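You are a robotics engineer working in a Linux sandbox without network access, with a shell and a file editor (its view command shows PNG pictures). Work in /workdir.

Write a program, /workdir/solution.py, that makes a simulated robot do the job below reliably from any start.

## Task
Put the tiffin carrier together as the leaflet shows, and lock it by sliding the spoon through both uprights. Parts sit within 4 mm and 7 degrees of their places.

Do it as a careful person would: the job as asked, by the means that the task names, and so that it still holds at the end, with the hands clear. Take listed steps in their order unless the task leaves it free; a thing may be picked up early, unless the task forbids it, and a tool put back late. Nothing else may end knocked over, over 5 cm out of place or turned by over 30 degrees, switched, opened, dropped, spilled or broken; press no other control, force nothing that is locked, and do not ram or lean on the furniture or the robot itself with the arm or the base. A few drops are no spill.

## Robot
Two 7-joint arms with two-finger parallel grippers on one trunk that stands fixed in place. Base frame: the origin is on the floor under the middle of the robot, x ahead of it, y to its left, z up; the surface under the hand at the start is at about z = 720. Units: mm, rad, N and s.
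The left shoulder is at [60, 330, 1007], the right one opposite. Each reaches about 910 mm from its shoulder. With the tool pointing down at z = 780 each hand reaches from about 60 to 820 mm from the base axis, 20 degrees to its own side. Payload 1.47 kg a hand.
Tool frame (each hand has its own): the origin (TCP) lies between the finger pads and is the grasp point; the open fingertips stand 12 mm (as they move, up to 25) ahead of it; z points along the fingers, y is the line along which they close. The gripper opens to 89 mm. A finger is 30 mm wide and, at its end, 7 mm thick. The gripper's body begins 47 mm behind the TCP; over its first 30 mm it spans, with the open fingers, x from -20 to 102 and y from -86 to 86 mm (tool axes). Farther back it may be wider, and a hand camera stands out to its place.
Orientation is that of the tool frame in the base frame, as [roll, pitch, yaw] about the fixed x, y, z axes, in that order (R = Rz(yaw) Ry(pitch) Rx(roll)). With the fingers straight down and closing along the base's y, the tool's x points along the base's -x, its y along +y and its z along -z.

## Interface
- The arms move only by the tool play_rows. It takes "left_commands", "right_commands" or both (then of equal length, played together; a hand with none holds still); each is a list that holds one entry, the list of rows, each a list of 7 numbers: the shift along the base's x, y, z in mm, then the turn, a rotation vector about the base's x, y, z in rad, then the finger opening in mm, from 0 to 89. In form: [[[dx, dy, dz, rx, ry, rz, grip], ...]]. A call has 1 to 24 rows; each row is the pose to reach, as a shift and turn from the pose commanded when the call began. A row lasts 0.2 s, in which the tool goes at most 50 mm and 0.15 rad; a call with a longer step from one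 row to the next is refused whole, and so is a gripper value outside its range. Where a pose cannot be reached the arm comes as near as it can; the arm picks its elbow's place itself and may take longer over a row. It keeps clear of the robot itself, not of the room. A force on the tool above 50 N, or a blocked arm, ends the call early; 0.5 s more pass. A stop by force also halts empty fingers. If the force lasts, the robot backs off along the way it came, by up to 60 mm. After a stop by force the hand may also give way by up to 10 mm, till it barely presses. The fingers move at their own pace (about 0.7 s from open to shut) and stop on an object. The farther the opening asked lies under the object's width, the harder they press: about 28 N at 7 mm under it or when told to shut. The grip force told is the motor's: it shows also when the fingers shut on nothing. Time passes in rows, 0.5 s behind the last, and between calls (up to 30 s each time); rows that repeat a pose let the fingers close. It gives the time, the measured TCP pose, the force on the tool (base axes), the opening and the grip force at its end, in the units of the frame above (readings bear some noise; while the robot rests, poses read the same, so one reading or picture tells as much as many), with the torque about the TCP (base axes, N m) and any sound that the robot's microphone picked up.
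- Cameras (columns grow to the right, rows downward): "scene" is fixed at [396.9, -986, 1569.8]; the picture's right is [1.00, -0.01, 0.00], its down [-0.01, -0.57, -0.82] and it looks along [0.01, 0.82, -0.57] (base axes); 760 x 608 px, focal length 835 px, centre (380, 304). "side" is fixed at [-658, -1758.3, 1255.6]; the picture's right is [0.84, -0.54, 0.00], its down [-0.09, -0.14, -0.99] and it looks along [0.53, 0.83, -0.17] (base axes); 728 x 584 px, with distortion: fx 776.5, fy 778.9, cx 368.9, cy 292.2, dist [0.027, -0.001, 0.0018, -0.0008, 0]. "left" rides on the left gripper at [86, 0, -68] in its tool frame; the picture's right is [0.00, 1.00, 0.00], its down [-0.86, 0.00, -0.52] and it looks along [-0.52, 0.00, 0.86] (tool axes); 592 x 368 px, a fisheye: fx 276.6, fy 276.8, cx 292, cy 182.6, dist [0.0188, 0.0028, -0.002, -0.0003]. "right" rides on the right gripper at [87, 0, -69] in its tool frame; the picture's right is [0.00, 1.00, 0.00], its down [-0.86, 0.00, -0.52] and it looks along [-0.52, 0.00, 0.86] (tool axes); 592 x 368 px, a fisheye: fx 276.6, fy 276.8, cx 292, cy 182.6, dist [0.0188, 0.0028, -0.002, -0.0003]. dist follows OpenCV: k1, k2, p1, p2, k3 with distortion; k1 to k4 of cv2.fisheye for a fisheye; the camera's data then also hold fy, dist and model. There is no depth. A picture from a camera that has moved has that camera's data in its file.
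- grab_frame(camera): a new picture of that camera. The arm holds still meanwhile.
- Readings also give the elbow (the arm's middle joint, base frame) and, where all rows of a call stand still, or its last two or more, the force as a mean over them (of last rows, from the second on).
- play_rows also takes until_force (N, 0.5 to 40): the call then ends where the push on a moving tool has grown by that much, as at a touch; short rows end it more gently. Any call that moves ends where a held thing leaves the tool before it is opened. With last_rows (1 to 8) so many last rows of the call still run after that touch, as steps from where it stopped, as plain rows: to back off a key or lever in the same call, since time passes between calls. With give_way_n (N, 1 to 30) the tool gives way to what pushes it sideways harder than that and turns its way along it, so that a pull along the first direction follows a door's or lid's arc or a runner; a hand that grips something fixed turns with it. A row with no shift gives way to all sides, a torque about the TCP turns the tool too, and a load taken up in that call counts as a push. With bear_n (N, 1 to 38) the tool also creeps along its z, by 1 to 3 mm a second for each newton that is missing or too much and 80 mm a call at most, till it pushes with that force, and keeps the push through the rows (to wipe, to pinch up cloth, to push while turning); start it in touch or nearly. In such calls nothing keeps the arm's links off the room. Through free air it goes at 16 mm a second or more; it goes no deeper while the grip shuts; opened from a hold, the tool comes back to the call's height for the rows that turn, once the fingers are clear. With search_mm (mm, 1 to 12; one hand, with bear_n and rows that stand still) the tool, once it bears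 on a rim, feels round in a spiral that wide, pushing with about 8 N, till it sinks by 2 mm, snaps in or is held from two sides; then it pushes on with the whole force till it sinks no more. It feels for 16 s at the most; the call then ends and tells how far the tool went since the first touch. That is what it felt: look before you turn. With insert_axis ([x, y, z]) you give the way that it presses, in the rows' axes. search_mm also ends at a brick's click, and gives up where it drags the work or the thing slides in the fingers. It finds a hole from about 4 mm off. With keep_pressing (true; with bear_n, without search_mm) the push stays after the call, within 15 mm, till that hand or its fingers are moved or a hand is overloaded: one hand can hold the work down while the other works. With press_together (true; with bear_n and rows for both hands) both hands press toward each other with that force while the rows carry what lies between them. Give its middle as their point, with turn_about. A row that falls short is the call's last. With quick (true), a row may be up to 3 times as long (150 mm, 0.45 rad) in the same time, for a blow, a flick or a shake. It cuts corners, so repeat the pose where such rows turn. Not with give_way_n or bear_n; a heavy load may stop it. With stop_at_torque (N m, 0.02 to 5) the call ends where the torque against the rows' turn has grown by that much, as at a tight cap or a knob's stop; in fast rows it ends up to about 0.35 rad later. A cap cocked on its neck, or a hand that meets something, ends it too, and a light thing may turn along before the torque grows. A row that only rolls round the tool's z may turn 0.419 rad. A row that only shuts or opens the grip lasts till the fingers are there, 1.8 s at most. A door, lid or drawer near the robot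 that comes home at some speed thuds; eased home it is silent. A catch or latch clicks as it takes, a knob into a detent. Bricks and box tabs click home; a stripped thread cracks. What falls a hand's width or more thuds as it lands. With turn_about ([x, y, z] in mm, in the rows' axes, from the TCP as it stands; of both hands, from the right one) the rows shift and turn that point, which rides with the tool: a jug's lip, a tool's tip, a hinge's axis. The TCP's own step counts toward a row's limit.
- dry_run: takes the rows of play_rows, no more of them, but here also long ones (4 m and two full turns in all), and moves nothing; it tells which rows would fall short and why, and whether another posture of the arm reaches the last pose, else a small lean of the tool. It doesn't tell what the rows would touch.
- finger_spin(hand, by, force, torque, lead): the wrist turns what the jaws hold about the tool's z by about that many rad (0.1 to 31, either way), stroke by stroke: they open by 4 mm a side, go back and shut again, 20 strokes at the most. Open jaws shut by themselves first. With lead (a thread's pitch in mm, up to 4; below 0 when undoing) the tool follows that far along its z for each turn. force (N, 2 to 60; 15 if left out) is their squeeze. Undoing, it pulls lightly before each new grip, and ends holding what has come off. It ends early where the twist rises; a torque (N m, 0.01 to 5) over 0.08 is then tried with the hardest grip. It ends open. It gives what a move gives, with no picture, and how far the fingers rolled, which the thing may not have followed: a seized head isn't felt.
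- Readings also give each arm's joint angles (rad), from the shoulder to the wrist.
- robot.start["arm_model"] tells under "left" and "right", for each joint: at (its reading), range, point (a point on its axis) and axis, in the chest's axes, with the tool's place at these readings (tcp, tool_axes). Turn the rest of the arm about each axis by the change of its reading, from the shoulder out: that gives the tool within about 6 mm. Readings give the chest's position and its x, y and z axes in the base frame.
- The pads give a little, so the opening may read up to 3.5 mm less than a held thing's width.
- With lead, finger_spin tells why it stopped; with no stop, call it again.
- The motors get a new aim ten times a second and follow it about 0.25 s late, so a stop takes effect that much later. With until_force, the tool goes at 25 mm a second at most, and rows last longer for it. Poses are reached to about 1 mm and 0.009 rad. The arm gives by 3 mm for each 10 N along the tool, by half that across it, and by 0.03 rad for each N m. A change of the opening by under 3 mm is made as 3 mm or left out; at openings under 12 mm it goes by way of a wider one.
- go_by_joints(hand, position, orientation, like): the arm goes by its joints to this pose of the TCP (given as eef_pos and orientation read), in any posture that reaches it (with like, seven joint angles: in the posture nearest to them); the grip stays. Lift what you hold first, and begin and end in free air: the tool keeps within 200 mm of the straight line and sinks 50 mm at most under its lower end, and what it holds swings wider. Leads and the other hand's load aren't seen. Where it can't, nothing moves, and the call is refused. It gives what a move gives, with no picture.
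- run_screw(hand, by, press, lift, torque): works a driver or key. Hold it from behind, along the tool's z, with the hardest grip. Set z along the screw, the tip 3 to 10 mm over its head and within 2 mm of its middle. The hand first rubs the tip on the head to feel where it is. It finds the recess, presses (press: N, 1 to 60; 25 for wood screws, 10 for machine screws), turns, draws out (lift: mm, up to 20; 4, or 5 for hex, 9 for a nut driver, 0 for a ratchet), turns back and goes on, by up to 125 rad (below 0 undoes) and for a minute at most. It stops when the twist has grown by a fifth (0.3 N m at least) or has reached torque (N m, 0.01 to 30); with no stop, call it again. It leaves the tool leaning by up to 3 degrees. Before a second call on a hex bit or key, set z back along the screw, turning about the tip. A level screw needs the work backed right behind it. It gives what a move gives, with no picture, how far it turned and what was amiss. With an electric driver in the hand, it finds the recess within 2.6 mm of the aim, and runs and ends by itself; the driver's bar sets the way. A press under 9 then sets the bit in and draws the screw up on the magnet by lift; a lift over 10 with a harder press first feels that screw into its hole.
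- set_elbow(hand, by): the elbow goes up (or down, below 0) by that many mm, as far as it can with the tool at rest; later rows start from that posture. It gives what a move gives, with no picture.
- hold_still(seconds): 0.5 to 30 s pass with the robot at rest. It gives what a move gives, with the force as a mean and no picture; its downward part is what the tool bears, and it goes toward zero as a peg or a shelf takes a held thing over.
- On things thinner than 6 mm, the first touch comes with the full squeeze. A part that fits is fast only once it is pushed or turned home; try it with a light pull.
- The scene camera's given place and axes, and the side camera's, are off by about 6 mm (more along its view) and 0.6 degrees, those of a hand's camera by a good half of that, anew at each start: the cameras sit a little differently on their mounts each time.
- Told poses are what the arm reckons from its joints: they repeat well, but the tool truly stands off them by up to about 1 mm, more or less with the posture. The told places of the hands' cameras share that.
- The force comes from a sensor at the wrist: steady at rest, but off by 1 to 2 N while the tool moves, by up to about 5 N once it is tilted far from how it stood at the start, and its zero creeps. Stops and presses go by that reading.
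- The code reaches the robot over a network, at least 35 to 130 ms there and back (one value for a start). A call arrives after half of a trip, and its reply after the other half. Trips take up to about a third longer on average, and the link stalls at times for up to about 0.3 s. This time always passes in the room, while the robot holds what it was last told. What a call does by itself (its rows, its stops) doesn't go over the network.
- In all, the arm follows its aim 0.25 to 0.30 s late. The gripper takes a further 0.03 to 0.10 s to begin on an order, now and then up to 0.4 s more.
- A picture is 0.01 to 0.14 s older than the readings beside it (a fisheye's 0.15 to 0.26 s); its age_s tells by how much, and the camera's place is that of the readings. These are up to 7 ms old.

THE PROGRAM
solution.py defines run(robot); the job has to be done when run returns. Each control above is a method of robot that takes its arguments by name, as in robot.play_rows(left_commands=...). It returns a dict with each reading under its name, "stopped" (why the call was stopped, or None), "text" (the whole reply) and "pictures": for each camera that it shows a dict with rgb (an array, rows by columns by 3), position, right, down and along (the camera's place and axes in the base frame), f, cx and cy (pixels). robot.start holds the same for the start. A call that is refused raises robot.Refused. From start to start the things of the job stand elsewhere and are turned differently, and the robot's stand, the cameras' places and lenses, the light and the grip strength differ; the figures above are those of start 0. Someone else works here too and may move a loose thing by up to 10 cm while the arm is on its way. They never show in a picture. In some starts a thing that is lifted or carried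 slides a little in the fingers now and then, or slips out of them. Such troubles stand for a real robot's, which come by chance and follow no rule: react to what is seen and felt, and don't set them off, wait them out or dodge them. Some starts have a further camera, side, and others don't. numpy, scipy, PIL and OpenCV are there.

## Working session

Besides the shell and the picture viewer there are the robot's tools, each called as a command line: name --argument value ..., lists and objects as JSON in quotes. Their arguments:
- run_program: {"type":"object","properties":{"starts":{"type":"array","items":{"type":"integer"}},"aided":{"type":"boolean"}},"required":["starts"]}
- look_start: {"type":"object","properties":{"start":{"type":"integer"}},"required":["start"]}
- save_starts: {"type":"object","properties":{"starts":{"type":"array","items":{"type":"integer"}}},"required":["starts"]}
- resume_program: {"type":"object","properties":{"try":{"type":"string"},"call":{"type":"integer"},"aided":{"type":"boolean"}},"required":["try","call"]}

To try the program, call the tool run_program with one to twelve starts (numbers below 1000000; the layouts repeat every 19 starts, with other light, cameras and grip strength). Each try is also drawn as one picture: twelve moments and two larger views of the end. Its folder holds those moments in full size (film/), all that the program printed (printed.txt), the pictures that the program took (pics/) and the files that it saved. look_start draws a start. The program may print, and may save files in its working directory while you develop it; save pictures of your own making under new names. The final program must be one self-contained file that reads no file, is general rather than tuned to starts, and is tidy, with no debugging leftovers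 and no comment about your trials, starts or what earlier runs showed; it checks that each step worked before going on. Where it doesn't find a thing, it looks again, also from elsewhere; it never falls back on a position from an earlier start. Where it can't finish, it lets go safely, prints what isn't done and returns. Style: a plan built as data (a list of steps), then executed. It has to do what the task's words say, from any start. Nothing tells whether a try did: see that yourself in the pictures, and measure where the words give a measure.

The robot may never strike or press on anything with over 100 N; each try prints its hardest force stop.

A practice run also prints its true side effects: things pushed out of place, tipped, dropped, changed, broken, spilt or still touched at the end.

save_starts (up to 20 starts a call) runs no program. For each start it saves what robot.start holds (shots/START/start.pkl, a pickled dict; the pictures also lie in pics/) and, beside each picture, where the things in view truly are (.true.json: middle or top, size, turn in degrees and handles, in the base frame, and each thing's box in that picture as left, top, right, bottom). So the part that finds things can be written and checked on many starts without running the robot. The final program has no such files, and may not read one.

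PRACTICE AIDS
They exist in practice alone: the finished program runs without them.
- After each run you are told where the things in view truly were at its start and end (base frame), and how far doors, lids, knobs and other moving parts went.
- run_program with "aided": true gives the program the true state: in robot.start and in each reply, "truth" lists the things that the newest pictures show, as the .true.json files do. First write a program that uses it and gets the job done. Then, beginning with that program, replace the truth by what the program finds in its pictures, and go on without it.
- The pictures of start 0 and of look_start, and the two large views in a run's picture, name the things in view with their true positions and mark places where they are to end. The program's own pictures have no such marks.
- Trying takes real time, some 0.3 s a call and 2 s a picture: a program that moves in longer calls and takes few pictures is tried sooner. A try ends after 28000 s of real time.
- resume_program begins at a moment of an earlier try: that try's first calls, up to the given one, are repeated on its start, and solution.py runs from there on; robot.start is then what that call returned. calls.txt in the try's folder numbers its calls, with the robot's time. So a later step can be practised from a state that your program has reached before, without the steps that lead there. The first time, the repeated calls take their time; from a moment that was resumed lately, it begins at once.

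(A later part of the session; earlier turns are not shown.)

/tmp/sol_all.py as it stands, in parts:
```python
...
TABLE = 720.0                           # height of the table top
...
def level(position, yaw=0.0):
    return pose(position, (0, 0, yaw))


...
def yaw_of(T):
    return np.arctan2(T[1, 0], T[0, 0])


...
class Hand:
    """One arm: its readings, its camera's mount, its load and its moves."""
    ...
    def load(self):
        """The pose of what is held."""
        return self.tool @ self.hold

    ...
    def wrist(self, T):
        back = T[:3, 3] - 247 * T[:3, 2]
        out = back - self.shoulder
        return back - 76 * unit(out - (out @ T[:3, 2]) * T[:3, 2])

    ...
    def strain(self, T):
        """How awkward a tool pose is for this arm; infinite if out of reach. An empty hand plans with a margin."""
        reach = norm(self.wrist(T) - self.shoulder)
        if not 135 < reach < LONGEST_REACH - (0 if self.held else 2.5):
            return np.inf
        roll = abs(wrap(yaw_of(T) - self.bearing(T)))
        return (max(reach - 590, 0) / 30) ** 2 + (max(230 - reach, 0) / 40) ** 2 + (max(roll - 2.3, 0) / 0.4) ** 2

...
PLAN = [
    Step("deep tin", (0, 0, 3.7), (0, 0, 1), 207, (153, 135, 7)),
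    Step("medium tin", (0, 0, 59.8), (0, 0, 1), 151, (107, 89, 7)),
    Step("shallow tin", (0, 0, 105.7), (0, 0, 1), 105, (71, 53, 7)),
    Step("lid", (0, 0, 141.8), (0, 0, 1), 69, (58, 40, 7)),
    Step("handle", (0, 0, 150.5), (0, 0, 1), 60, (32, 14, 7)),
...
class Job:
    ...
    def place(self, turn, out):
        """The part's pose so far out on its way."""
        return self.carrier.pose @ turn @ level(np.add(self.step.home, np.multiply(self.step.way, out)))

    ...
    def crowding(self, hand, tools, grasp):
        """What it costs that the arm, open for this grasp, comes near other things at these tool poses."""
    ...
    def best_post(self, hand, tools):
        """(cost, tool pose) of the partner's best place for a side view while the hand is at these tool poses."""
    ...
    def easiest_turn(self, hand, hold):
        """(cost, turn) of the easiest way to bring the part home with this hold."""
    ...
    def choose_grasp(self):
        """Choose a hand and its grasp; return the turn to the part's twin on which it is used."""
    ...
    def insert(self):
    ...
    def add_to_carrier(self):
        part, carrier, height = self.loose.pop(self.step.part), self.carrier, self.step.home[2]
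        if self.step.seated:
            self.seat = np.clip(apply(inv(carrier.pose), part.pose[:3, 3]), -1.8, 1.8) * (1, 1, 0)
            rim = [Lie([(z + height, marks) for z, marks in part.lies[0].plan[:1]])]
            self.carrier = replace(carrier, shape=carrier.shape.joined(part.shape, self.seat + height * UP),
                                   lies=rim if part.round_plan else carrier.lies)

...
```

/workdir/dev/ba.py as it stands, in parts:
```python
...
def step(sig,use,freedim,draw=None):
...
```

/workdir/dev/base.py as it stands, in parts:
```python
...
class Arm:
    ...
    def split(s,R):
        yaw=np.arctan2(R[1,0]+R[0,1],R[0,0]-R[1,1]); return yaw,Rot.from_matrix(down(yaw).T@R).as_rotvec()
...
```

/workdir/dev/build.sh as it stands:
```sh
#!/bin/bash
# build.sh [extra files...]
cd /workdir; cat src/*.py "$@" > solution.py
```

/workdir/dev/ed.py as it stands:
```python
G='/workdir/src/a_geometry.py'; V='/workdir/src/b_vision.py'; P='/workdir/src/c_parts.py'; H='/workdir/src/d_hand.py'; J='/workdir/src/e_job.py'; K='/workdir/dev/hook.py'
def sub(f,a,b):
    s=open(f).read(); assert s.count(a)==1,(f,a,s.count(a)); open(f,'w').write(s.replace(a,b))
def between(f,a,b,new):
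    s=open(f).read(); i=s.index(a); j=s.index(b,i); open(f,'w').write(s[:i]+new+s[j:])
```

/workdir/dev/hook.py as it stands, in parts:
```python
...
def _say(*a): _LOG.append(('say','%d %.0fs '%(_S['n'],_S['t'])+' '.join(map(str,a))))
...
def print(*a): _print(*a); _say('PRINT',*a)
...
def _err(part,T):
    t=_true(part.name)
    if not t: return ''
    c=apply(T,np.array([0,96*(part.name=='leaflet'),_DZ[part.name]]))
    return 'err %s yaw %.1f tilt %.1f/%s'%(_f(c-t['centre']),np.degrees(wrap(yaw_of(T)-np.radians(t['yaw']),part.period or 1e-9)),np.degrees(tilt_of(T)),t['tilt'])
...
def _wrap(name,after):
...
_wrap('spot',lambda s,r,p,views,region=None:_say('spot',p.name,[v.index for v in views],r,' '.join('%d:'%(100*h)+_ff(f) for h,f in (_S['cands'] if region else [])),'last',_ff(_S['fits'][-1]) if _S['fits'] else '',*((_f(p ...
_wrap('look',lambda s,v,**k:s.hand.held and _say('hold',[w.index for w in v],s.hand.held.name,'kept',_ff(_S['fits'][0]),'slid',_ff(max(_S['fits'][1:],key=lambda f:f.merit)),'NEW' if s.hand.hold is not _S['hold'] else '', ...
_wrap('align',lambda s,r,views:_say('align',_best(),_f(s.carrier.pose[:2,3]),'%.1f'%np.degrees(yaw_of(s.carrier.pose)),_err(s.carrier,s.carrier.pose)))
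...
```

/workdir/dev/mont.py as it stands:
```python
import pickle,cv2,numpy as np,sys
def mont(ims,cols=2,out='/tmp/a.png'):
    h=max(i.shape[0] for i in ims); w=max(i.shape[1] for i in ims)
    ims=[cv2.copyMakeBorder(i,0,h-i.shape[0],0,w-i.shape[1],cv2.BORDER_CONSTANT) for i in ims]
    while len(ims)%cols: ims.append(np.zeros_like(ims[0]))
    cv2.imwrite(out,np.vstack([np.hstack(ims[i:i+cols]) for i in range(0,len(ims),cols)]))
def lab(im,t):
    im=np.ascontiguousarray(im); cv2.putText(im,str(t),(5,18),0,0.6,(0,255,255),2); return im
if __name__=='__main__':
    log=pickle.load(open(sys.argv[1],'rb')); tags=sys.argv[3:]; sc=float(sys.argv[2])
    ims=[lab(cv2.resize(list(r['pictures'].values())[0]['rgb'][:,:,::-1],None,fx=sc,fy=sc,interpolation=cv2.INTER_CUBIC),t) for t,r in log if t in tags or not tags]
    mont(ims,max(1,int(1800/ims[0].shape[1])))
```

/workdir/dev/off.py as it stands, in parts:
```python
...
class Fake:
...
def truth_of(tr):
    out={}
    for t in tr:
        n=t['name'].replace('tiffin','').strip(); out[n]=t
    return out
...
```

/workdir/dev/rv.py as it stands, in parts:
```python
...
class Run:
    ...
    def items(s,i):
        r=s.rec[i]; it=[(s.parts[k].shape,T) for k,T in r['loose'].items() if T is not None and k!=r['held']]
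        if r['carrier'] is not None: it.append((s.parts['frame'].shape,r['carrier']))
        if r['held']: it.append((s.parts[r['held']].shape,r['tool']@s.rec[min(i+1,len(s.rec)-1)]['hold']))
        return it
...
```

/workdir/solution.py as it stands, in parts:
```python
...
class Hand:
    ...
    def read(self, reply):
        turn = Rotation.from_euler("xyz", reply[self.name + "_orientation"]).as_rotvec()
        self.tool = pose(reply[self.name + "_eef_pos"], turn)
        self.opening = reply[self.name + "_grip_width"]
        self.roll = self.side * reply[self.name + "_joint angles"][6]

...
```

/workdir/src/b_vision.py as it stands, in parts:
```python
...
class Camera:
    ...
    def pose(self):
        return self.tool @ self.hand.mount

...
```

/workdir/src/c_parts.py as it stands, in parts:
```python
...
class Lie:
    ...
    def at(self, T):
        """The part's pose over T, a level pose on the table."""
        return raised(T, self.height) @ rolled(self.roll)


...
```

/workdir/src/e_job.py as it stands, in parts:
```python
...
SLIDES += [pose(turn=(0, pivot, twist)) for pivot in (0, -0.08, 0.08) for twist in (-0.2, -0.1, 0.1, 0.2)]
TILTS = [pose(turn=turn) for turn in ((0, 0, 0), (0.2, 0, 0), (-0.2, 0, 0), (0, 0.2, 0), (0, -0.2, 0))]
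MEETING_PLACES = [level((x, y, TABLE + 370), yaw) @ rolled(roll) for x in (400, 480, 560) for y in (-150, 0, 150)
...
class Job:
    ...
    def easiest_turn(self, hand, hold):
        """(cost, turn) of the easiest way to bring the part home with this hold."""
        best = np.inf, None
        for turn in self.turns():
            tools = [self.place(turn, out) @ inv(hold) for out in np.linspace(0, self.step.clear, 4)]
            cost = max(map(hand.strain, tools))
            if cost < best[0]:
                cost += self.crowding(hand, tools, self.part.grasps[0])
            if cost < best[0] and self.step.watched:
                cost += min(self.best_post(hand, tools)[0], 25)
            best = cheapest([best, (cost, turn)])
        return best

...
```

```bash
cd /workdir && python dev/t_replay.py spoon 016_start121 | head -12; python dev/t_replay.py spoon 016_start117 | head -12; grep -n -B6 -A16 'hold \[93, 94\]' runs/016_start116/log.txt | cut -c1-220
```

```text
   [63] True [-0.12 -0.86  0.19 -0.2 ] [-0.1 -0.9  0.2 -0.2] cant 0 tilt 0
   [64] True [-0.12 -3.65 -1.53 -0.06] [-0.1 -3.7 -1.5 -0.1] cant 1 tilt 4
   [65] True [-1.11 -7.25 -3.   -0.23] [-1.1 -7.3 -3.  -0.2] cant -2 tilt 7
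   [67, 68] True [-0.4  -2.63 -0.77 -0.32] [-0.4 -2.6 -0.8 -0.3] cant -1 tilt 6
   [69, 70] True [-0.65 -2.18 -0.31 -0.21] [-0.6 -2.2 -0.3 -0.2] cant -2 tilt 2
   [71, 72] True [-1.13 -2.35 -0.86 -0.17] [-1.1 -2.4 -0.9 -0.2] cant -2 tilt 2
   [73, 74] True [-0.47 -2.73 -0.84  0.07] [-0.4 -2.7 -0.8  0.1] cant -1 tilt 2
   [75, 76] True [ 0.58 -0.11 -0.47 -0.1 ] [ 0.6 -0.1 -0.5 -0.1] cant -0 tilt 1
   [77, 78] True [-0.36  0.71  0.25  0.73] [-0.4  0.7  0.2  0.7] cant 1 tilt 0
016_start121 spoon [63] 9 fails 0 max new [7.92 0.73] old [7.97 0.7 ] cant 2
1 views 3 median [3.96 0.2  3.99 0.2  1.  ] 90% [7.13 0.23 7.17 0.2  1.  ] >4mm 1 1
2 views 6 median [2.52 0.19 2.52 0.2  2.  ] 90% [2.84 0.52 2.82 0.5  2.  ] >4mm 0 0
   [78] True [1.05 4.1  2.48 0.07] [1.  4.1 2.5 0.1] cant -0 tilt 0
   [79] True [-2.6   1.72  0.8  -0.3 ] [-2.6  1.7  0.8 -0.3] cant -0 tilt 1
   [80] True [ 0.25  0.41  0.72 -0.44] [ 0.2  0.4  0.7 -0.4] cant -0 tilt 3
   [82, 83] True [ 0.31  1.06  2.56 -0.13] [ 0.3  1.1  2.6 -0.1] cant -0 tilt 1
   [84, 85] True [-1.74  2.32  1.04  0.11] [-1.7  2.3  1.   0.1] cant -0 tilt 1
   [86, 87] True [-2.37  1.46  0.7   0.65] [-2.4  1.4  0.7  0.6] cant -0 tilt 1
   [88, 89] True [-1.32  1.32  0.32  0.56] [-1.3  1.3  0.3  0.6] cant 0 tilt 1
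   [90, 91] True [-1.42  0.98  0.97 -0.06] [-1.4  1.   1.  -0.1] cant 0 tilt 0
   [92, 93] True [-1.61  0.46  0.48  0.22] [-1.6  0.5  0.5  0.2] cant 0 tilt 0
016_start117 spoon [78] 9 fails 0 max new [4.91 0.65] old [4.91 0.6 ] cant 0
   [98] True [ 0.32 -0.95 -1.53  0.84] [ 0.3 -1.  -1.5  0.8] cant -1 tilt 0
016_start117 spoon [98] 1 fails 0 max new [1.83 0.84] old [1.83 0.8 ] cant 1
238-331 789s === put down False [499.2 146.6 720.6]
239-334 796s    TRUE spoon in tool [-68.5 -0.3 29.7 179.2 169.0] [1062.0, 1084.0] tool [524 42 1100] w 8.0
240-335 802s    TRUE spoon in tool [-66.8 1.1 41.2 167.4 112.0] [1067.0, 1099.0] tool [496 -90 1094] w 8.0
241-336 804s    TRUE spoon in tool [-66.2 0.7 41.4 166.4 96.0] [1075.0, 1112.0] tool [489 -125 1092] w 8.0
242-337 810s    TRUE spoon in tool [-79.6 -2.9 97.3 -17.5 97.0] [1075.0, 1112.0] tool [651 -246 1090] w 88.8
243-338 811s === meet True ('left', '[489 -125 1092]', 'z', '[0.09 -0.99 -0.09]', 'x', '[-0.99 -0.08 -0.08]') ('right', '[651 -245 1090]', 'z', '[-0.15 0.99 -0.00]', 'x', '[0.99 0.15 -0.00]')
244:340 811s hold [93, 94] spoon kept 0.17[0.26 0.10]193 slid 0.38[0.40 0.32]180 NEW [-70.4 -0.8 18.4] [-1.1 -176.3 -9.5] w 8.0 err [1.9 24.6 3.9] yaw 17.0 tilt 88.8/97
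245-341 816s    TRUE spoon in tool [-85.2 3.9 41.2 -25.7 97.0] [1075.0, 1112.0] tool [651 -176 1106] w 46.0
246-343 816s hold [95, 96] spoon kept 0.13[0.32 0.06]167 slid 0.42[0.58 0.29]129 NEW [-66.5 1.1 42.3] [-3.0 166.6 13.1] w 8.0 err [0.6 0.8 -0.5] yaw 0.8 tilt 87.0/97
247-344 820s    TRUE spoon in tool [-75.9 -0.6 18.4 -9.4 97.0] [1075.0, 1111.0] tool [634 -179 1096] w 46.0
248-346 823s    TRUE spoon in tool [-66.2 0.8 41.5 166.4 97.0] [1075.0, 1111.0] tool [488 -125 1092] w 24.0
249-347 828s    TRUE spoon in tool [666.8 -228.1 -6.8 79.6 97.0] [1075.0, 1110.0] tool [316 501 1063] w 24.0
250-348 830s    TRUE spoon in tool [752.9 -133.5 -33.3 71.3 97.0] [1075.0, 1110.0] tool [300 560 1059] w 24.0
251-349 830s hold [97] spoon kept 0.43[0.62 0.28]73 slid 0.68[0.63 0.66]77 NEW [-76.8 0.4 17.5] [10.0 -9.0 1.2] w 26.0 err [-0.6 -0.4 -0.7] yaw 0.4 tilt 97.0/97
252-349 830s === handed over True right err [-0.6 -0.4 -0.7] yaw 0.4 tilt 97.0/97
253-350 832s    TRUE spoon in tool [-76.1 -1.0 19.1 -9.4 97.0] [1075.0, 1110.0] tool [634 -179 1095] w 26.0
254-351 832s hold [98] spoon kept 0.68[0.63 0.67]77 slid 0.68[0.63 0.67]77  [-76.8 0.4 17.5] [10.0 -9.0 1.2] w 26.0 err [-0.4 -0.1 -1.1] yaw 0.4 tilt 97.1/97
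255-353 840s    TRUE spoon in tool [-76.3 0.2 18.8 -2.5 24.0] [1012.0, 1038.0] tool [516 59 1035] w 26.0
256-354 842s    TRUE spoon in tool [-75.5 -0.4 18.9 1.3 1.0] [1004.0, 1011.0] tool [475 138 1014] w 26.0
257-355 842s hold [99] spoon kept 0.47[0.33 0.64]77 slid 0.51[0.37 0.66]77  [-76.8 0.4 17.5] [10.0 -9.0 1.2] w 26.0 err [-0.8 0.9 0.0] yaw 0.7 tilt 0.0/1
258-356 846s    TRUE spoon in tool [-75.8 -0.6 18.7 1.3 5.0] [1003.0, 1013.0] tool [237 17 1015] w 25.6
259-357 846s hold [100] spoon kept 0.47[0.62 0.33]76 slid 0.65[0.64 0.60]76  [-76.8 0.4 17.5] [10.0 -9.0 1.2] w 25.6 err [-0.9 0.6 -0.2] yaw 0.7 tilt 0.1/5
260-357 846s spot carrier [100] True 1:0.53[0.60 0.47]705 0:0.53[0.60 0.47]705 last 0.53[0.60 0.47]705 [332.5 53.9 720.0] 105.8 err [0.5 0.9 0.0] yaw -0.2 tilt 0.0/0Exception ignored on flushing sys.stdout:
BrokenPipeError: [Errno 32] Broken pipe
```

```bash
cd /workdir && cat > dev/t_plan.py <<'EOF'
# the planner's choices over the 19 layouts: python dev/t_plan.py PART[,PART] [layouts]
import sys,json; sys.path.insert(0,'/workdir/dev')
from off import *
Hand.can_follow=lambda s,w:True; Hand.park=lambda s:None
def job_of(n):
    start=pickle.load(open(f'shots/{n}/start.pkl','rb')); tr={}
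    for f in glob.glob(f'shots/{n}/pics/*.true.json'):
        j=json.load(open(f)); tr.update(truth_of(j if isinstance(j,list) else j['things']))
    job=Job(Fake(start))
    def true(name): return [t for k,t in tr.items() if {'carrier':'frame'}.get(name,name).split()[0] in k and 'rest' not in k][0]
    for p in [job.carrier,*job.loose.values()]:
        t=true(p.name); p.pose=p.lies[0].at(level((*t['centre'][:2],TABLE),np.radians(t['yaw'])))
    t=true('leaflet'); job.leaflet.pose=level((*t['centre'][:2],TABLE),np.radians(t['yaw']))@pose((0,-96,0))
    job.first_places=np.array([p.pose[:2,3] for p in [job.carrier,*job.loose.values()]]); job.spoon_rest.pose=job.loose['spoon'].pose
    return job
if __name__=='__main__':
  for n in map(int,sys.argv[2:] or range(19)):
    try: job=job_of(n)
    except IndexError: print(n,'missing'); continue
    out=[]; t0=time.process_time()
    for st in PLAN:
        job.step,job.part=st,job.loose[st.part]; p=job.part
        if st.part in sys.argv[1].split(',') or sys.argv[1]=='all':
          try:
            tw=job.choose_grasp(); h=job.hand; g=h.grasp; c,turn=job.easiest_turn(h,inv(g.carrying)); T=p.pose@tw@g.closing
            reach=lambda T:norm(h.wrist(T)-h.shoulder)
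            s='%s g%.0f pick %.0f/%.0f in %.0f'%(h.name[0],g.cost,reach(T),job.crowding(h,[T],g),c)
            if turn is not None:
                s+=' r%.0f'%max(reach(job.place(turn,o)@g.carrying) for o in (0,st.clear))
                if st.watched: s+=' lean %.2f droop r%.0f post %.0f'%(g.carrying[0,2],max(reach(job.place(turn,o)@inv(pose(turn=(0,-0.1,0))@inv(g.carrying))) for o in (0,st.clear)),job.best_post(h,[job.place(turn,o)@g.carrying for o in np.linspace(0,st.clear,4)])[0])
            out.append(s)
          except Setback as e: out.append('SETBACK '+str(e))
        job.add_to_carrier()
    print(n,job.carrier.pose[:2,3],'%.0f'%np.degrees(yaw_of(job.carrier.pose)),' | '.join(out),'%.0fs'%(time.process_time()-t0),flush=True)
EOF
python dev/t_plan.py spoon
```

```text
0 [448. 164.] 71 l g0 pick 453/3 in 4 r447 lean -0.15 droop r434 post 3 1s
1 [501. 103.] 149 l g0 pick 526/3 in 6 r316 lean -0.15 droop r342 post 1 1s
2 [332.  53.] -74 l g0 pick 454/3 in 3 r242 lean -0.15 droop r262 post 0 1s
3 [338. 224.] -27 l g0 pick 403/3 in 9 r540 lean -0.15 droop r514 post 6 1s
4 [397.  42.] 78 l g0 pick 478/3 in 2 r352 lean -0.15 droop r356 post 1 1s
5 missing
6 missing
7 [474. 149.] 80 l g2 pick 454/3 in 6 r412 lean 0.00 droop r404 post 4 1s
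8 missing
9 missing
10 [427. 144.] -13 l g0 pick 526/3 in 6 r246 lean -0.15 droop r270 post 0 1s
11 missing
12 [404.  98.] 109 l g0 pick 479/3 in 2 r277 lean -0.15 droop r294 post 0 1s
13 missing
14 missing
15 [304.  20.] 55 l g0 pick 453/3 in 3 r373 lean -0.15 droop r363 post 0 1s
16 [415.   8.] -47 l g0 pick 453/3 in 8 r301 lean -0.15 droop r327 post 2 1s
17 [352. 105.] 40 l g0 pick 416/3 in 1 r374 lean -0.15 droop r362 post 0 1s
18 missing
```

```bash
cd /workdir && cat > /tmp/e3.py <<'EOF'
from ed import *
sub(J,'''                cost += min(self.best_post(hand, tools)[0], 25)
''','''                drooped = self.place(turn, self.step.clear) @ inv(DROOP @ hold)
                cost += min(hand.strain(drooped), 15) + min(self.best_post(hand, tools)[0], 25)
''')
sub(J,'''TILTS = [''','''DROOP = pose(turn=(0, 0.12, 0))         # by which a long load may sink in the fingers
TILTS = [''')
sub('/workdir/dev/t_plan.py','''    job=Job(Fake(start))
''','''    for d in sorted(glob.glob('runs/0[12][0246]_start*')):
        if int(d.split('start')[1])%19==n and int(d[5:8])>=12:
            for r in pickle.load(open(d+'/views.pkl','rb'))[1][:6]: tr={**truth_of(r['truth']),**tr}
            break
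    job=Job(Fake(start))
''')
sub('/workdir/dev/t_plan.py','(0,-0.1,0)','(0,0.12,0)')
sub(K,'''_wrap('look',lambda s,v,**k:s.hand.held and _say('hold',[w.index for w in v],''','''_wrap('measure_hold',lambda s,r,v,j:_say('hold',[w.index for w in v],''')
sub(K,"""'w',s.hand.opening,_err(s.hand.held""","""'cant %.0f'%np.degrees(s.hand.cant),'w',s.hand.opening,_err(s.hand.held""")
EOF
PYTHONPATH=dev:$PYTHONPATH python /tmp/e3.py && python dev/t_plan.py spoon
```

```text
0 [448. 164.] 71 l g0 pick 453/3 in 4 r447 lean -0.15 droop r462 post 3 1s
1 [501. 103.] 149 l g2 pick 514/3 in 10 r357 lean 0.00 droop r326 post 1 1s
2 [332.  53.] -74 r g0 pick 553/3 in 3 r352 lean -0.15 droop r338 post 0 2s
3 [338. 224.] -27 l g0 pick 403/3 in 9 r540 lean -0.15 droop r570 post 6 1s
4 [397.  42.] 78 l g0 pick 478/3 in 2 r352 lean -0.15 droop r358 post 1 2s
5 [348. 124.] -128 l g0 pick 432/3 in 2 r422 lean -0.15 droop r442 post 0 2s
6 missing
7 [474. 149.] 80 l g2 pick 454/3 in 6 r412 lean 0.00 droop r423 post 4 1s
8 [282. 151.] -178 l g0 pick 403/3 in 4 r192 lean -0.15 droop r200 post 0 1s
9 [ 557. -148.] -90 r g3 pick 595/1 in 1 r474 lean -0.41 droop r481 post 0 1s
10 [427. 144.] -13 r g3 pick 622/1 in 5 r497 lean -0.41 droop r501 post 4 1s
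11 [457.  68.] 52 l g0 pick 526/3 in 4 r526 lean -0.15 droop r543 post 0 1s
12 [404.  98.] 109 l g0 pick 479/3 in 2 r277 lean -0.15 droop r257 post 0 1s
13 [492.  95.] 65 l g0 pick 463/3 in 4 r504 lean -0.15 droop r518 post 3 1s
14 [372. 110.] 30 l g0 pick 479/3 in 1 r329 lean -0.15 droop r339 post 0 1s
15 [304.  20.] 55 l g0 pick 453/3 in 3 r373 lean -0.15 droop r385 post 0 1s
16 [415.   8.] -47 r g2 pick 580/5 in 5 r495 lean 0.00 droop r509 post 0 1s
17 [352. 105.] 40 l g0 pick 416/3 in 1 r374 lean -0.15 droop r389 post 0 1s
18 [486.  43.] -8 l g0 pick 479/3 in 2 r349 lean -0.15 droop r323 post 0 1s
```

```bash
cd /workdir && cat > /tmp/e3.py <<'EOF'
from ed import *
sub(J,'''cost += min(hand.strain(drooped), 15) + min''','''cost += 15 * np.isinf(hand.strain(drooped)) + min''')
EOF
PYTHONPATH=dev:$PYTHONPATH python /tmp/e3.py && python dev/t_plan.py spoon 1 2 10 16 9 && dev/build.sh dev/hook.py && python -c "import ast;ast.parse(open('solution.py').read())" && python -m pyflakes solution.py 2>/dev/null | head
```

```text
1 [501. 103.] 149 l g0 pick 526/3 in 6 r316 lean -0.15 droop r285 post 1 1s
2 [332.  53.] -74 l g0 pick 454/3 in 3 r242 lean -0.15 droop r218 post 0 2s
10 [427. 144.] -13 l g2 pick 514/3 in 5 r284 lean 0.00 droop r255 post 0 1s
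16 [415.   8.] -47 l g0 pick 453/3 in 8 r301 lean -0.15 droop r270 post 2 1s
9 [ 557. -148.] -90 r g3 pick 595/1 in 1 r474 lean -0.41 droop r481 post 0 1s
```

run_program --starts '[124,128,125,131,132,133,134,135,136,137,138,139]' --aided true

```text
start 124: the program ran to its end; ended at 892 s after 387 calls; force stops 0; side effects: none; picture: runs/021_start124/film.png
truly, at the start (base frame, mm): tiffin frame middle [427.0, 144.0, 819.0], turned -13.0 degrees; deep tiffin tin middle [397.0, 338.0, 751.0], turned -89.0 degrees; medium tiffin tin middle [423.0, -200.0, 746.0], turned -176.0 degrees; shallow tiffin tin middle [533.0, 366.0, 741.0], turned 101.0 degrees; tiffin lid middle [474.0, -49.0, 733.0], turned 178.0 degrees; tiffin handle middle [608.0, -56.0, 756.0], turned 66.0 degrees; tiffin spoon middle [630.0, 251.0, 744.0], turned -90.0 degrees; leaflet middle [811.0, -75.0, 853.0], turned -81.0 degrees
truly, at the end (base frame, mm): tiffin frame middle [427.0, 144.0, 819.0], turned -13.0 degrees; deep tiffin tin middle [427.0, 143.0, 755.0], turned 168.0 degrees; medium tiffin tin middle [427.0, 142.0, 806.0], turned -13.0 degrees; shallow tiffin tin middle [427.0, 142.0, 847.0], turned -13.0 degrees; tiffin lid middle [428.0, 141.0, 875.0], turned 103.0 degrees; tiffin handle middle [427.0, 144.0, 907.0], turned -12.0 degrees; tiffin spoon middle [444.0, 140.0, 894.0], turned -12.0 degrees
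Setback: the deep tin has moved.
The deep tin is in place.
The medium tin is in place.
The shallow tin is in place.
The lid is in place.
The handle is in place.
Setback: the spoon has left the fingers.
Setback: the spoon has left the fingers.
The spoon is in place.

start 128: the program ran to its end; ended at 1066 s after 450 calls; force stops 0; side effects: none; picture: runs/021_start128/film.png
truly, at the start (base frame, mm): tiffin frame middle [372.0, 110.0, 819.0], turned 30.0 degrees; deep tiffin tin middle [324.0, 428.0, 751.0], turned -85.0 degrees; medium tiffin tin middle [481.0, -301.0, 746.0], turned 44.0 degrees; shallow tiffin tin middle [607.0, 425.0, 741.0], turned 179.0 degrees; tiffin lid middle [402.0, -74.0, 733.0], turned -61.0 degrees; tiffin handle middle [570.0, 75.0, 756.0], turned -11.0 degrees; tiffin spoon middle [580.0, 251.0, 744.0], turned -90.0 degrees; leaflet middle [805.0, -141.0, 853.0], turned -94.0 degrees
truly, at the end (base frame, mm): tiffin frame middle [372.0, 110.0, 819.0], turned 30.0 degrees; deep tiffin tin middle [372.0, 109.0, 755.0], turned -150.0 degrees; medium tiffin tin middle [372.0, 110.0, 806.0], turned 30.0 degrees; shallow tiffin tin middle [373.0, 110.0, 847.0], turned 30.0 degrees; tiffin lid middle [372.0, 110.0, 875.0], turned 31.0 degrees; tiffin handle middle [372.0, 111.0, 907.0], turned -150.0 degrees; tiffin spoon middle [356.0, 101.0, 894.0], turned -149.0 degrees
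Setback: the deep tin has left the fingers.
The deep tin is in place.
The medium tin is in place.
The shallow tin is in place.
The lid is in place.
Setback: the handle has left the fingers.
The handle is in place.
Setback: the spoon has moved.
Setback: the spoon has moved.
Setback: the spoon has left the fingers.
The spoon is in place.

start 125: the program ran to its end; ended at 609 s after 274 calls; force stops 0; side effects: none; picture: runs/021_start125/film.png
truly, at the start (base frame, mm): tiffin frame middle [457.0, 68.0, 819.0], turned 52.0 degrees; deep tiffin tin middle [473.0, 238.0, 751.0], turned -16.0 degrees; medium tiffin tin middle [485.0, -312.0, 746.0], turned -69.0 degrees; shallow tiffin tin middle [462.0, 530.0, 741.0], turned 69.0 degrees; tiffin lid middle [447.0, -118.0, 733.0], turned -134.0 degrees; tiffin handle middle [626.0, 26.0, 756.0], turned 95.0 degrees; tiffin spoon middle [630.0, 251.0, 744.0], turned -90.0 degrees
truly, at the end (base frame, mm): tiffin frame middle [457.0, 68.0, 819.0], turned 52.0 degrees; deep tiffin tin middle [458.0, 68.0, 755.0], turned 53.0 degrees; medium tiffin tin middle [458.0, 68.0, 806.0], turned -127.0 degrees; shallow tiffin tin middle [458.0, 68.0, 847.0], turned 52.0 degrees; tiffin lid middle [459.0, 69.0, 875.0], turned 136.0 degrees; tiffin handle middle [457.0, 68.0, 907.0], turned 53.0 degrees; tiffin spoon middle [468.0, 83.0, 894.0], turned 53.0 degrees
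The deep tin is in place.
The medium tin is in place.
The shallow tin is in place.
The lid is in place.
The handle is in place.
The spoon is in place.

start 131: the program ran to its end; ended at 613 s after 271 calls; force stops 0; side effects: none; picture: runs/021_start131/film.png
truly, at the start (base frame, mm): tiffin frame middle [352.0, 105.0, 819.0], turned 40.0 degrees; deep tiffin tin middle [312.0, 280.0, 751.0], turned -37.0 degrees; medium tiffin tin middle [302.0, -190.0, 746.0], turned 168.0 degrees; shallow tiffin tin middle [482.0, 478.0, 741.0], turned -177.0 degrees; tiffin lid middle [356.0, -47.0, 733.0], turned -93.0 degrees; tiffin handle middle [496.0, 68.0, 756.0], turned -66.0 degrees; tiffin spoon middle [530.0, 301.0, 744.0], turned -90.0 degrees; leaflet middle [706.0, -199.0, 853.0], turned -88.0 degrees
truly, at the end (base frame, mm): tiffin frame middle [352.0, 105.0, 819.0], turned 40.0 degrees; deep tiffin tin middle [353.0, 105.0, 755.0], turned 39.0 degrees; medium tiffin tin middle [353.0, 105.0, 806.0], turned -141.0 degrees; shallow tiffin tin middle [353.0, 105.0, 847.0], turned 39.0 degrees; tiffin lid middle [353.0, 106.0, 875.0], turned -115.0 degrees; tiffin handle middle [352.0, 105.0, 907.0], turned 40.0 degrees; tiffin spoon middle [366.0, 115.0, 894.0], turned 40.0 degrees
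The deep tin is in place.
The medium tin is in place.
The shallow tin is in place.
The lid is in place.
The handle is in place.
The spoon is in place.

start 132: the program ran to its end; ended at 687 s after 296 calls; force stops 0; side effects: none; picture: runs/021_start132/film.png
truly, at the start (base frame, mm): tiffin frame middle [486.0, 43.0, 819.0], turned -8.0 degrees; deep tiffin tin middle [451.0, 249.0, 751.0], turned 116.0 degrees; medium tiffin tin middle [460.0, -373.0, 746.0], turned -7.0 degrees; shallow tiffin tin middle [502.0, 448.0, 741.0], turned -44.0 degrees; tiffin lid middle [338.0, -128.0, 733.0], turned -128.0 degrees; tiffin handle middle [488.0, -146.0, 756.0], turned -129.0 degrees; tiffin spoon middle [580.0, 251.0, 744.0], turned -90.0 degrees
truly, at the end (base frame, mm): tiffin frame middle [486.0, 43.0, 819.0], turned -7.0 degrees; deep tiffin tin middle [486.0, 44.0, 755.0], turned -7.0 degrees; medium tiffin tin middle [487.0, 44.0, 806.0], turned -7.0 degrees; shallow tiffin tin middle [487.0, 43.0, 847.0], turned 173.0 degrees; tiffin lid middle [487.0, 43.0, 875.0], turned -137.0 degrees; tiffin handle middle [486.0, 44.0, 907.0], turned 172.0 degrees; tiffin spoon middle [468.0, 46.0, 894.0], turned 172.0 degrees
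The deep tin is in place.
The medium tin is in place.
The shallow tin is in place.
The lid is in place.
The handle is in place.
The spoon is in place.

start 133: the program ran to its end; ended at 642 s after 279 calls; force stops 0; side effects: none; picture: runs/021_start133/film.png
truly, at the start (base frame, mm): tiffin frame middle [448.0, 164.0, 819.0], turned 71.0 degrees; deep tiffin tin middle [358.0, 401.0, 751.0], turned 11.0 degrees; medium tiffin tin middle [348.0, -194.0, 746.0], turned -172.0 degrees; shallow tiffin tin middle [450.0, 563.0, 741.0], turned -113.0 degrees; tiffin lid middle [405.0, -9.0, 733.0], turned -60.0 degrees; tiffin handle middle [607.0, -4.0, 756.0], turned 141.0 degrees; tiffin spoon middle [580.0, 351.0, 744.0], turned -90.0 degrees
truly, at the end (base frame, mm): tiffin frame middle [448.0, 164.0, 819.0], turned 71.0 degrees; deep tiffin tin middle [449.0, 164.0, 755.0], turned 71.0 degrees; medium tiffin tin middle [449.0, 164.0, 806.0], turned 72.0 degrees; shallow tiffin tin middle [449.0, 164.0, 847.0], turned 71.0 degrees; tiffin lid middle [449.0, 165.0, 875.0], turned -144.0 degrees; tiffin handle middle [448.0, 163.0, 907.0], turned -108.0 degrees; tiffin spoon middle [454.0, 181.0, 894.0], turned 72.0 degrees
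The deep tin is in place.
The medium tin is in place.
The shallow tin is in place.
The lid is in place.
The handle is in place.
The spoon is in place.

start 134: the program ran to its end; ended at 665 s after 284 calls; force stops 0; side effects: none; picture: runs/021_start134/film.png
truly, at the start (base frame, mm): tiffin frame middle [501.0, 103.0, 819.0], turned 149.0 degrees; deep tiffin tin middle [478.0, 272.0, 751.0], turned 75.0 degrees; medium tiffin tin middle [521.0, -256.0, 746.0], turned 128.0 degrees; shallow tiffin tin middle [479.0, 504.0, 741.0], turned 176.0 degrees; tiffin lid middle [421.0, -49.0, 733.0], turned 89.0 degrees; tiffin handle middle [574.0, -63.0, 756.0], turned -156.0 degrees; tiffin spoon middle [630.0, 251.0, 744.0], turned -90.0 degrees; leaflet middle [805.0, -202.0, 853.0], turned -85.0 degrees
truly, at the end (base frame, mm): tiffin frame middle [500.0, 102.0, 819.0], turned 149.0 degrees; deep tiffin tin middle [501.0, 101.0, 755.0], turned -31.0 degrees; medium tiffin tin middle [500.0, 101.0, 806.0], turned -31.0 degrees; shallow tiffin tin middle [501.0, 100.0, 847.0], turned 149.0 degrees; tiffin lid middle [500.0, 99.0, 875.0], turned 2.0 degrees; tiffin handle middle [500.0, 102.0, 907.0], turned 149.0 degrees; tiffin spoon middle [485.0, 112.0, 894.0], turned 149.0 degrees
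The deep tin is in place.
The medium tin is in place.
The shallow tin is in place.
The lid is in place.
The handle is in place.
The spoon is in place.

start 135: the program ran to its end; ended at 651 s after 283 calls; force stops 0; side effects: none; picture: runs/021_start135/film.png
truly, at the start (base frame, mm): tiffin frame middle [332.0, 53.0, 819.0], turned -74.0 degrees; deep tiffin tin middle [352.0, 224.0, 751.0], turned 155.0 degrees; medium tiffin tin middle [533.0, -339.0, 746.0], turned -29.0 degrees; shallow tiffin tin middle [354.0, 486.0, 741.0], turned -124.0 degrees; tiffin lid middle [317.0, -100.0, 733.0], turned -82.0 degrees; tiffin handle middle [470.0, 17.0, 756.0], turned 76.0 degrees; tiffin spoon middle [530.0, 201.0, 744.0], turned -90.0 degrees; leaflet middle [760.0, -140.0, 853.0], turned -93.0 degrees
truly, at the end (base frame, mm): tiffin frame middle [332.0, 53.0, 819.0], turned -73.0 degrees; deep tiffin tin middle [333.0, 53.0, 755.0], turned 106.0 degrees; medium tiffin tin middle [333.0, 53.0, 806.0], turned -74.0 degrees; shallow tiffin tin middle [333.0, 53.0, 847.0], turned 106.0 degrees; tiffin lid middle [334.0, 53.0, 875.0], turned 142.0 degrees; tiffin handle middle [333.0, 53.0, 907.0], turned -73.0 degrees; tiffin spoon middle [338.0, 35.0, 894.0], turned -74.0 degrees
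The deep tin is in place.
The medium tin is in place.
The shallow tin is in place.
The lid is in place.
The handle is in place.
The spoon is in place.

start 136: the program ran to its end; ended at 612 s after 276 calls; force stops 0; side effects: none; picture: runs/021_start136/film.png
truly, at the start (base frame, mm): tiffin frame middle [338.0, 224.0, 819.0], turned -27.0 degrees; deep tiffin tin middle [344.0, 503.0, 751.0], turned -82.0 degrees; medium tiffin tin middle [481.0, -216.0, 746.0], turned -122.0 degrees; shallow tiffin tin middle [496.0, 627.0, 741.0], turned -179.0 degrees; tiffin lid middle [451.0, 50.0, 733.0], turned -109.0 degrees; tiffin handle middle [668.0, 272.0, 756.0], turned 36.0 degrees; tiffin spoon middle [530.0, 351.0, 744.0], turned -90.0 degrees; leaflet middle [731.0, -70.0, 853.0], turned -94.0 degrees
truly, at the end (base frame, mm): tiffin frame middle [338.0, 224.0, 819.0], turned -27.0 degrees; deep tiffin tin middle [338.0, 224.0, 755.0], turned -27.0 degrees; medium tiffin tin middle [338.0, 224.0, 806.0], turned 154.0 degrees; shallow tiffin tin middle [337.0, 223.0, 847.0], turned 153.0 degrees; tiffin lid middle [336.0, 222.0, 875.0], turned -168.0 degrees; tiffin handle middle [338.0, 224.0, 907.0], turned -27.0 degrees; tiffin spoon middle [354.0, 215.0, 894.0], turned -27.0 degrees
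The deep tin is in place.
The medium tin is in place.
The shallow tin is in place.
The lid is in place.
The handle is in place.
The spoon is in place.

start 137: the program ran to its end; ended at 681 s after 299 calls; force stops 0; side effects: none; picture: runs/021_start137/film.png
truly, at the start (base frame, mm): tiffin frame middle [397.0, 42.0, 819.0], turned 78.0 degrees; deep tiffin tin middle [316.0, 201.0, 751.0], turned -177.0 degrees; medium tiffin tin middle [425.0, -351.0, 746.0], turned -15.0 degrees; shallow tiffin tin middle [470.0, 402.0, 741.0], turned 101.0 degrees; tiffin lid middle [326.0, -173.0, 733.0], turned -81.0 degrees; tiffin handle middle [492.0, -133.0, 756.0], turned -42.0 degrees; tiffin spoon middle [530.0, 151.0, 744.0], turned -90.0 degrees; leaflet middle [735.0, -270.0, 853.0], turned -80.0 degrees
truly, at the end (base frame, mm): tiffin frame middle [397.0, 42.0, 819.0], turned 78.0 degrees; deep tiffin tin middle [397.0, 42.0, 755.0], turned -102.0 degrees; medium tiffin tin middle [397.0, 44.0, 806.0], turned 78.0 degrees; shallow tiffin tin middle [396.0, 43.0, 847.0], turned 78.0 degrees; tiffin lid middle [396.0, 44.0, 875.0], turned 145.0 degrees; tiffin handle middle [397.0, 41.0, 907.0], turned 78.0 degrees; tiffin spoon middle [401.0, 58.0, 894.0], turned 79.0 degrees
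The deep tin is in place.
Setback: the medium tin has stopped 5 mm short.
The medium tin is in place.
The shallow tin is in place.
The lid is in place.
The handle is in place.
The spoon is in place.

start 138: the program ran to its end; ended at 597 s after 275 calls; force stops 0; side effects: none; picture: runs/021_start138/film.png
truly, at the start (base frame, mm): tiffin frame middle [348.0, 124.0, 819.0], turned -128.0 degrees; deep tiffin tin middle [290.0, 327.0, 751.0], turned 85.0 degrees; medium tiffin tin middle [374.0, -263.0, 746.0], turned 125.0 degrees; shallow tiffin tin middle [442.0, 461.0, 741.0], turned -12.0 degrees; tiffin lid middle [289.0, -43.0, 733.0], turned -93.0 degrees; tiffin handle middle [535.0, -22.0, 756.0], turned -1.0 degrees; tiffin spoon middle [530.0, 251.0, 744.0], turned -90.0 degrees
truly, at the end (base frame, mm): tiffin frame middle [349.0, 123.0, 819.0], turned -128.0 degrees; deep tiffin tin middle [350.0, 123.0, 755.0], turned 52.0 degrees; medium tiffin tin middle [350.0, 123.0, 806.0], turned 52.0 degrees; shallow tiffin tin middle [350.0, 122.0, 847.0], turned 52.0 degrees; tiffin lid middle [349.0, 122.0, 875.0], turned -71.0 degrees; tiffin handle middle [348.0, 124.0, 907.0], turned 52.0 degrees; tiffin spoon middle [360.0, 138.0, 894.0], turned 52.0 degrees
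The deep tin is in place.
The medium tin is in place.
The shallow tin is in place.
The lid is in place.
The handle is in place.
The spoon is in place.

start 139: the program ran to its end; ended at 691 s after 306 calls; force stops 0; side effects: none; picture: runs/021_start139/film.png
truly, at the start (base frame, mm): tiffin frame middle [540.0, 225.0, 819.0], turned -43.0 degrees; deep tiffin tin middle [570.0, 419.0, 751.0], turned 15.0 degrees; medium tiffin tin middle [646.0, -301.0, 746.0], turned -47.0 degrees; shallow tiffin tin middle [878.0, 177.0, 741.0], turned -108.0 degrees; tiffin lid middle [506.0, -26.0, 733.0], turned 84.0 degrees; tiffin handle middle [664.0, 61.0, 756.0], turned -19.0 degrees; tiffin spoon middle [730.0, 251.0, 744.0], turned -90.0 degrees
truly, at the end (base frame, mm): tiffin frame middle [541.0, 225.0, 819.0], turned -43.0 degrees; deep tiffin tin middle [541.0, 225.0, 755.0], turned -43.0 degrees; medium tiffin tin middle [541.0, 225.0, 806.0], turned 137.0 degrees; shallow tiffin tin middle [541.0, 224.0, 847.0], turned -43.0 degrees; tiffin lid middle [540.0, 223.0, 875.0], turned 10.0 degrees; tiffin handle middle [540.0, 225.0, 907.0], turned -43.0 degrees; tiffin spoon middle [527.0, 238.0, 894.0], turned 137.0 degrees
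The deep tin is in place.
The medium tin is in place.
The shallow tin is in place.
Setback: the lid has left the fingers.
The lid is in place.
The handle is in place.
The spoon is in place.
```

```bash
cd /workdir; cp -r src /tmp/src_021; ls runs/021_start124 runs/021_start124/film | head -40; cat runs/021_start124/printed.txt | head -20; grep -h "let go\|^.* home " runs/021_start124/log.txt runs/021_start134/log.txt runs/021_start137/log.txt | cut -c1-200
```

```text
runs/021_start124:
calls.txt
ck.pkl
film
film.png
log.txt
pics
printed.txt
solution.py
views.pkl

runs/021_start124/film:
00_0s.png
01_26s.png
02_87s.png
03_132s.png
04_167s.png
05_209s.png
06_262s.png
07_332s.png
08_413s.png
09_578s.png
10_728s.png
11_892s.png
Setback: the deep tin has moved.
The deep tin is in place.
The medium tin is in place.
The shallow tin is in place.
The lid is in place.
The handle is in place.
Setback: the spoon has left the fingers.
Setback: the spoon has left the fingers.
The spoon is in place.
29 99s home deep tin False [-3.70 170.75 1.31] TRULY [-113.6 127.7 0.0] yaw -75 tilt 0
61 170s let go [-0.8 -0.0 4.1] TRULY [1.0 0.2 4.0] yaw 0 tilt 0
68 181s home deep tin True [0.79 0.98 0.00] TRULY [1.0 0.2 4.0] yaw 0 tilt 0
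99 251s let go [-0.8 1.2 60.7] TRULY [1.2 -0.7 60.0] yaw 0 tilt 0
106 262s home medium tin True [0.40 2.20 0.00] TRULY [1.2 -0.7 60.0] yaw 0 tilt 0
137 328s let go [-0.9 1.7 106.2] TRULY [0.4 -1.9 106.0] yaw 0 tilt 0
144 339s home shallow tin True [0.45 2.75 0.02] TRULY [0.4 -1.9 106.0] yaw 0 tilt 0
175 409s let go [-1.7 1.5 142.6] TRULY [1.6 -2.7 142.0] yaw -64 tilt 0
182 418s home lid True [0.49 2.38 0.01] TRULY [1.6 -2.7 142.0] yaw -65 tilt 0
213 487s let go [0.2 -0.4 151.5] TRULY [0.0 0.0 151.7] yaw 1 tilt 0
220 498s home handle True [0.77 0.52 0.01] TRULY [0.0 0.0 150.7] yaw 1 tilt 0
249 568s home spoon False [-63.12 206.13 0.73] TRULY [-46.5 112.4 3.6] yaw -41 tilt 1
283 658s home spoon False [156.51 209.86 1.35] TRULY [173.4 146.8 25.6] yaw -77 tilt 0
314 746s let go [-175.3 -150.7 25.3] TRULY [174.5 151.1 25.6] yaw -77 tilt 0
321 757s home spoon False [157.70 211.94 1.35] TRULY [174.5 151.1 25.6] yaw -77 tilt 0
376 868s let go [-17.4 0.1 178.3] TRULY [17.5 -0.1 178.6] yaw 1 tilt 9
385 886s home spoon True [0.13 1.70 0.01] TRULY [17.5 -0.1 175.6] yaw 1 tilt 0
51 147s let go [-0.5 0.2 4.7] TRULY [-0.5 0.9 4.0] yaw 0 tilt 0
58 159s home deep tin True [0.22 1.34 0.00] TRULY [-0.5 0.9 4.0] yaw 0 tilt 0
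89 230s let go [-0.8 1.5 60.2] TRULY [-1.0 1.7 60.0] yaw 0 tilt 0
96 241s home medium tin True [0.03 2.15 0.02] TRULY [-1.0 1.7 60.0] yaw 0 tilt 0
127 313s let go [-1.4 1.5 106.2] TRULY [-1.9 1.2 106.0] yaw 0 tilt 0
134 324s home shallow tin True [0.10 2.84 0.02] TRULY [-1.9 1.2 106.0] yaw 0 tilt 0
165 394s let go [-1.4 2.1 142.1] TRULY [-1.5 2.6 142.0] yaw 33 tilt 0
172 404s home lid True [0.34 2.98 0.00] TRULY [-1.5 2.6 142.0] yaw 33 tilt 0
204 476s let go [0.1 0.2 151.2] TRULY [0.0 0.0 151.7] yaw 0 tilt 0
211 487s home handle True [0.93 1.38 0.01] TRULY [0.0 0.0 150.7] yaw 0 tilt 0
271 630s let go [18.5 -0.3 178.0] TRULY [18.0 -0.8 177.6] yaw 0 tilt 0
282 658s home spoon True [1.07 1.06 0.00] TRULY [18.0 -0.8 175.6] yaw 0 tilt 0
49 142s let go [0.9 -0.3 5.5] TRULY [-0.0 0.0 4.0] yaw 0 tilt 1
56 154s home deep tin True [1.51 1.56 0.01] TRULY [-0.0 0.0 4.0] yaw 0 tilt 0
110 270s let go [1.8 0.8 61.8] TRULY [1.7 1.4 60.0] yaw 0 tilt 0
117 281s home medium tin True [1.39 3.03 0.03] TRULY [2.0 0.4 60.0] yaw 0 tilt 0
148 356s let go [1.6 1.3 106.0] TRULY [0.8 1.2 106.0] yaw 0 tilt 0
155 367s home shallow tin True [0.83 2.65 0.02] TRULY [0.8 1.2 106.0] yaw 0 tilt 0
186 441s let go [1.2 1.7 143.1] TRULY [1.7 1.4 142.0] yaw 67 tilt 0
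193 451s home lid True [0.93 3.42 0.00] TRULY [1.7 1.4 142.0] yaw 67 tilt 0
226 527s let go [0.2 0.1 151.5] TRULY [-0.0 0.0 151.7] yaw 0 tilt 0
233 538s home handle True [0.87 1.18 0.02] TRULY [-0.0 0.0 150.7] yaw 0 tilt 0
288 656s let go [18.0 0.3 178.7] TRULY [16.5 -0.6 177.6] yaw 0 tilt 1
296 672s home spoon True [0.13 2.51 0.01] TRULY [16.5 -0.6 175.6] yaw 1 tilt 0
```

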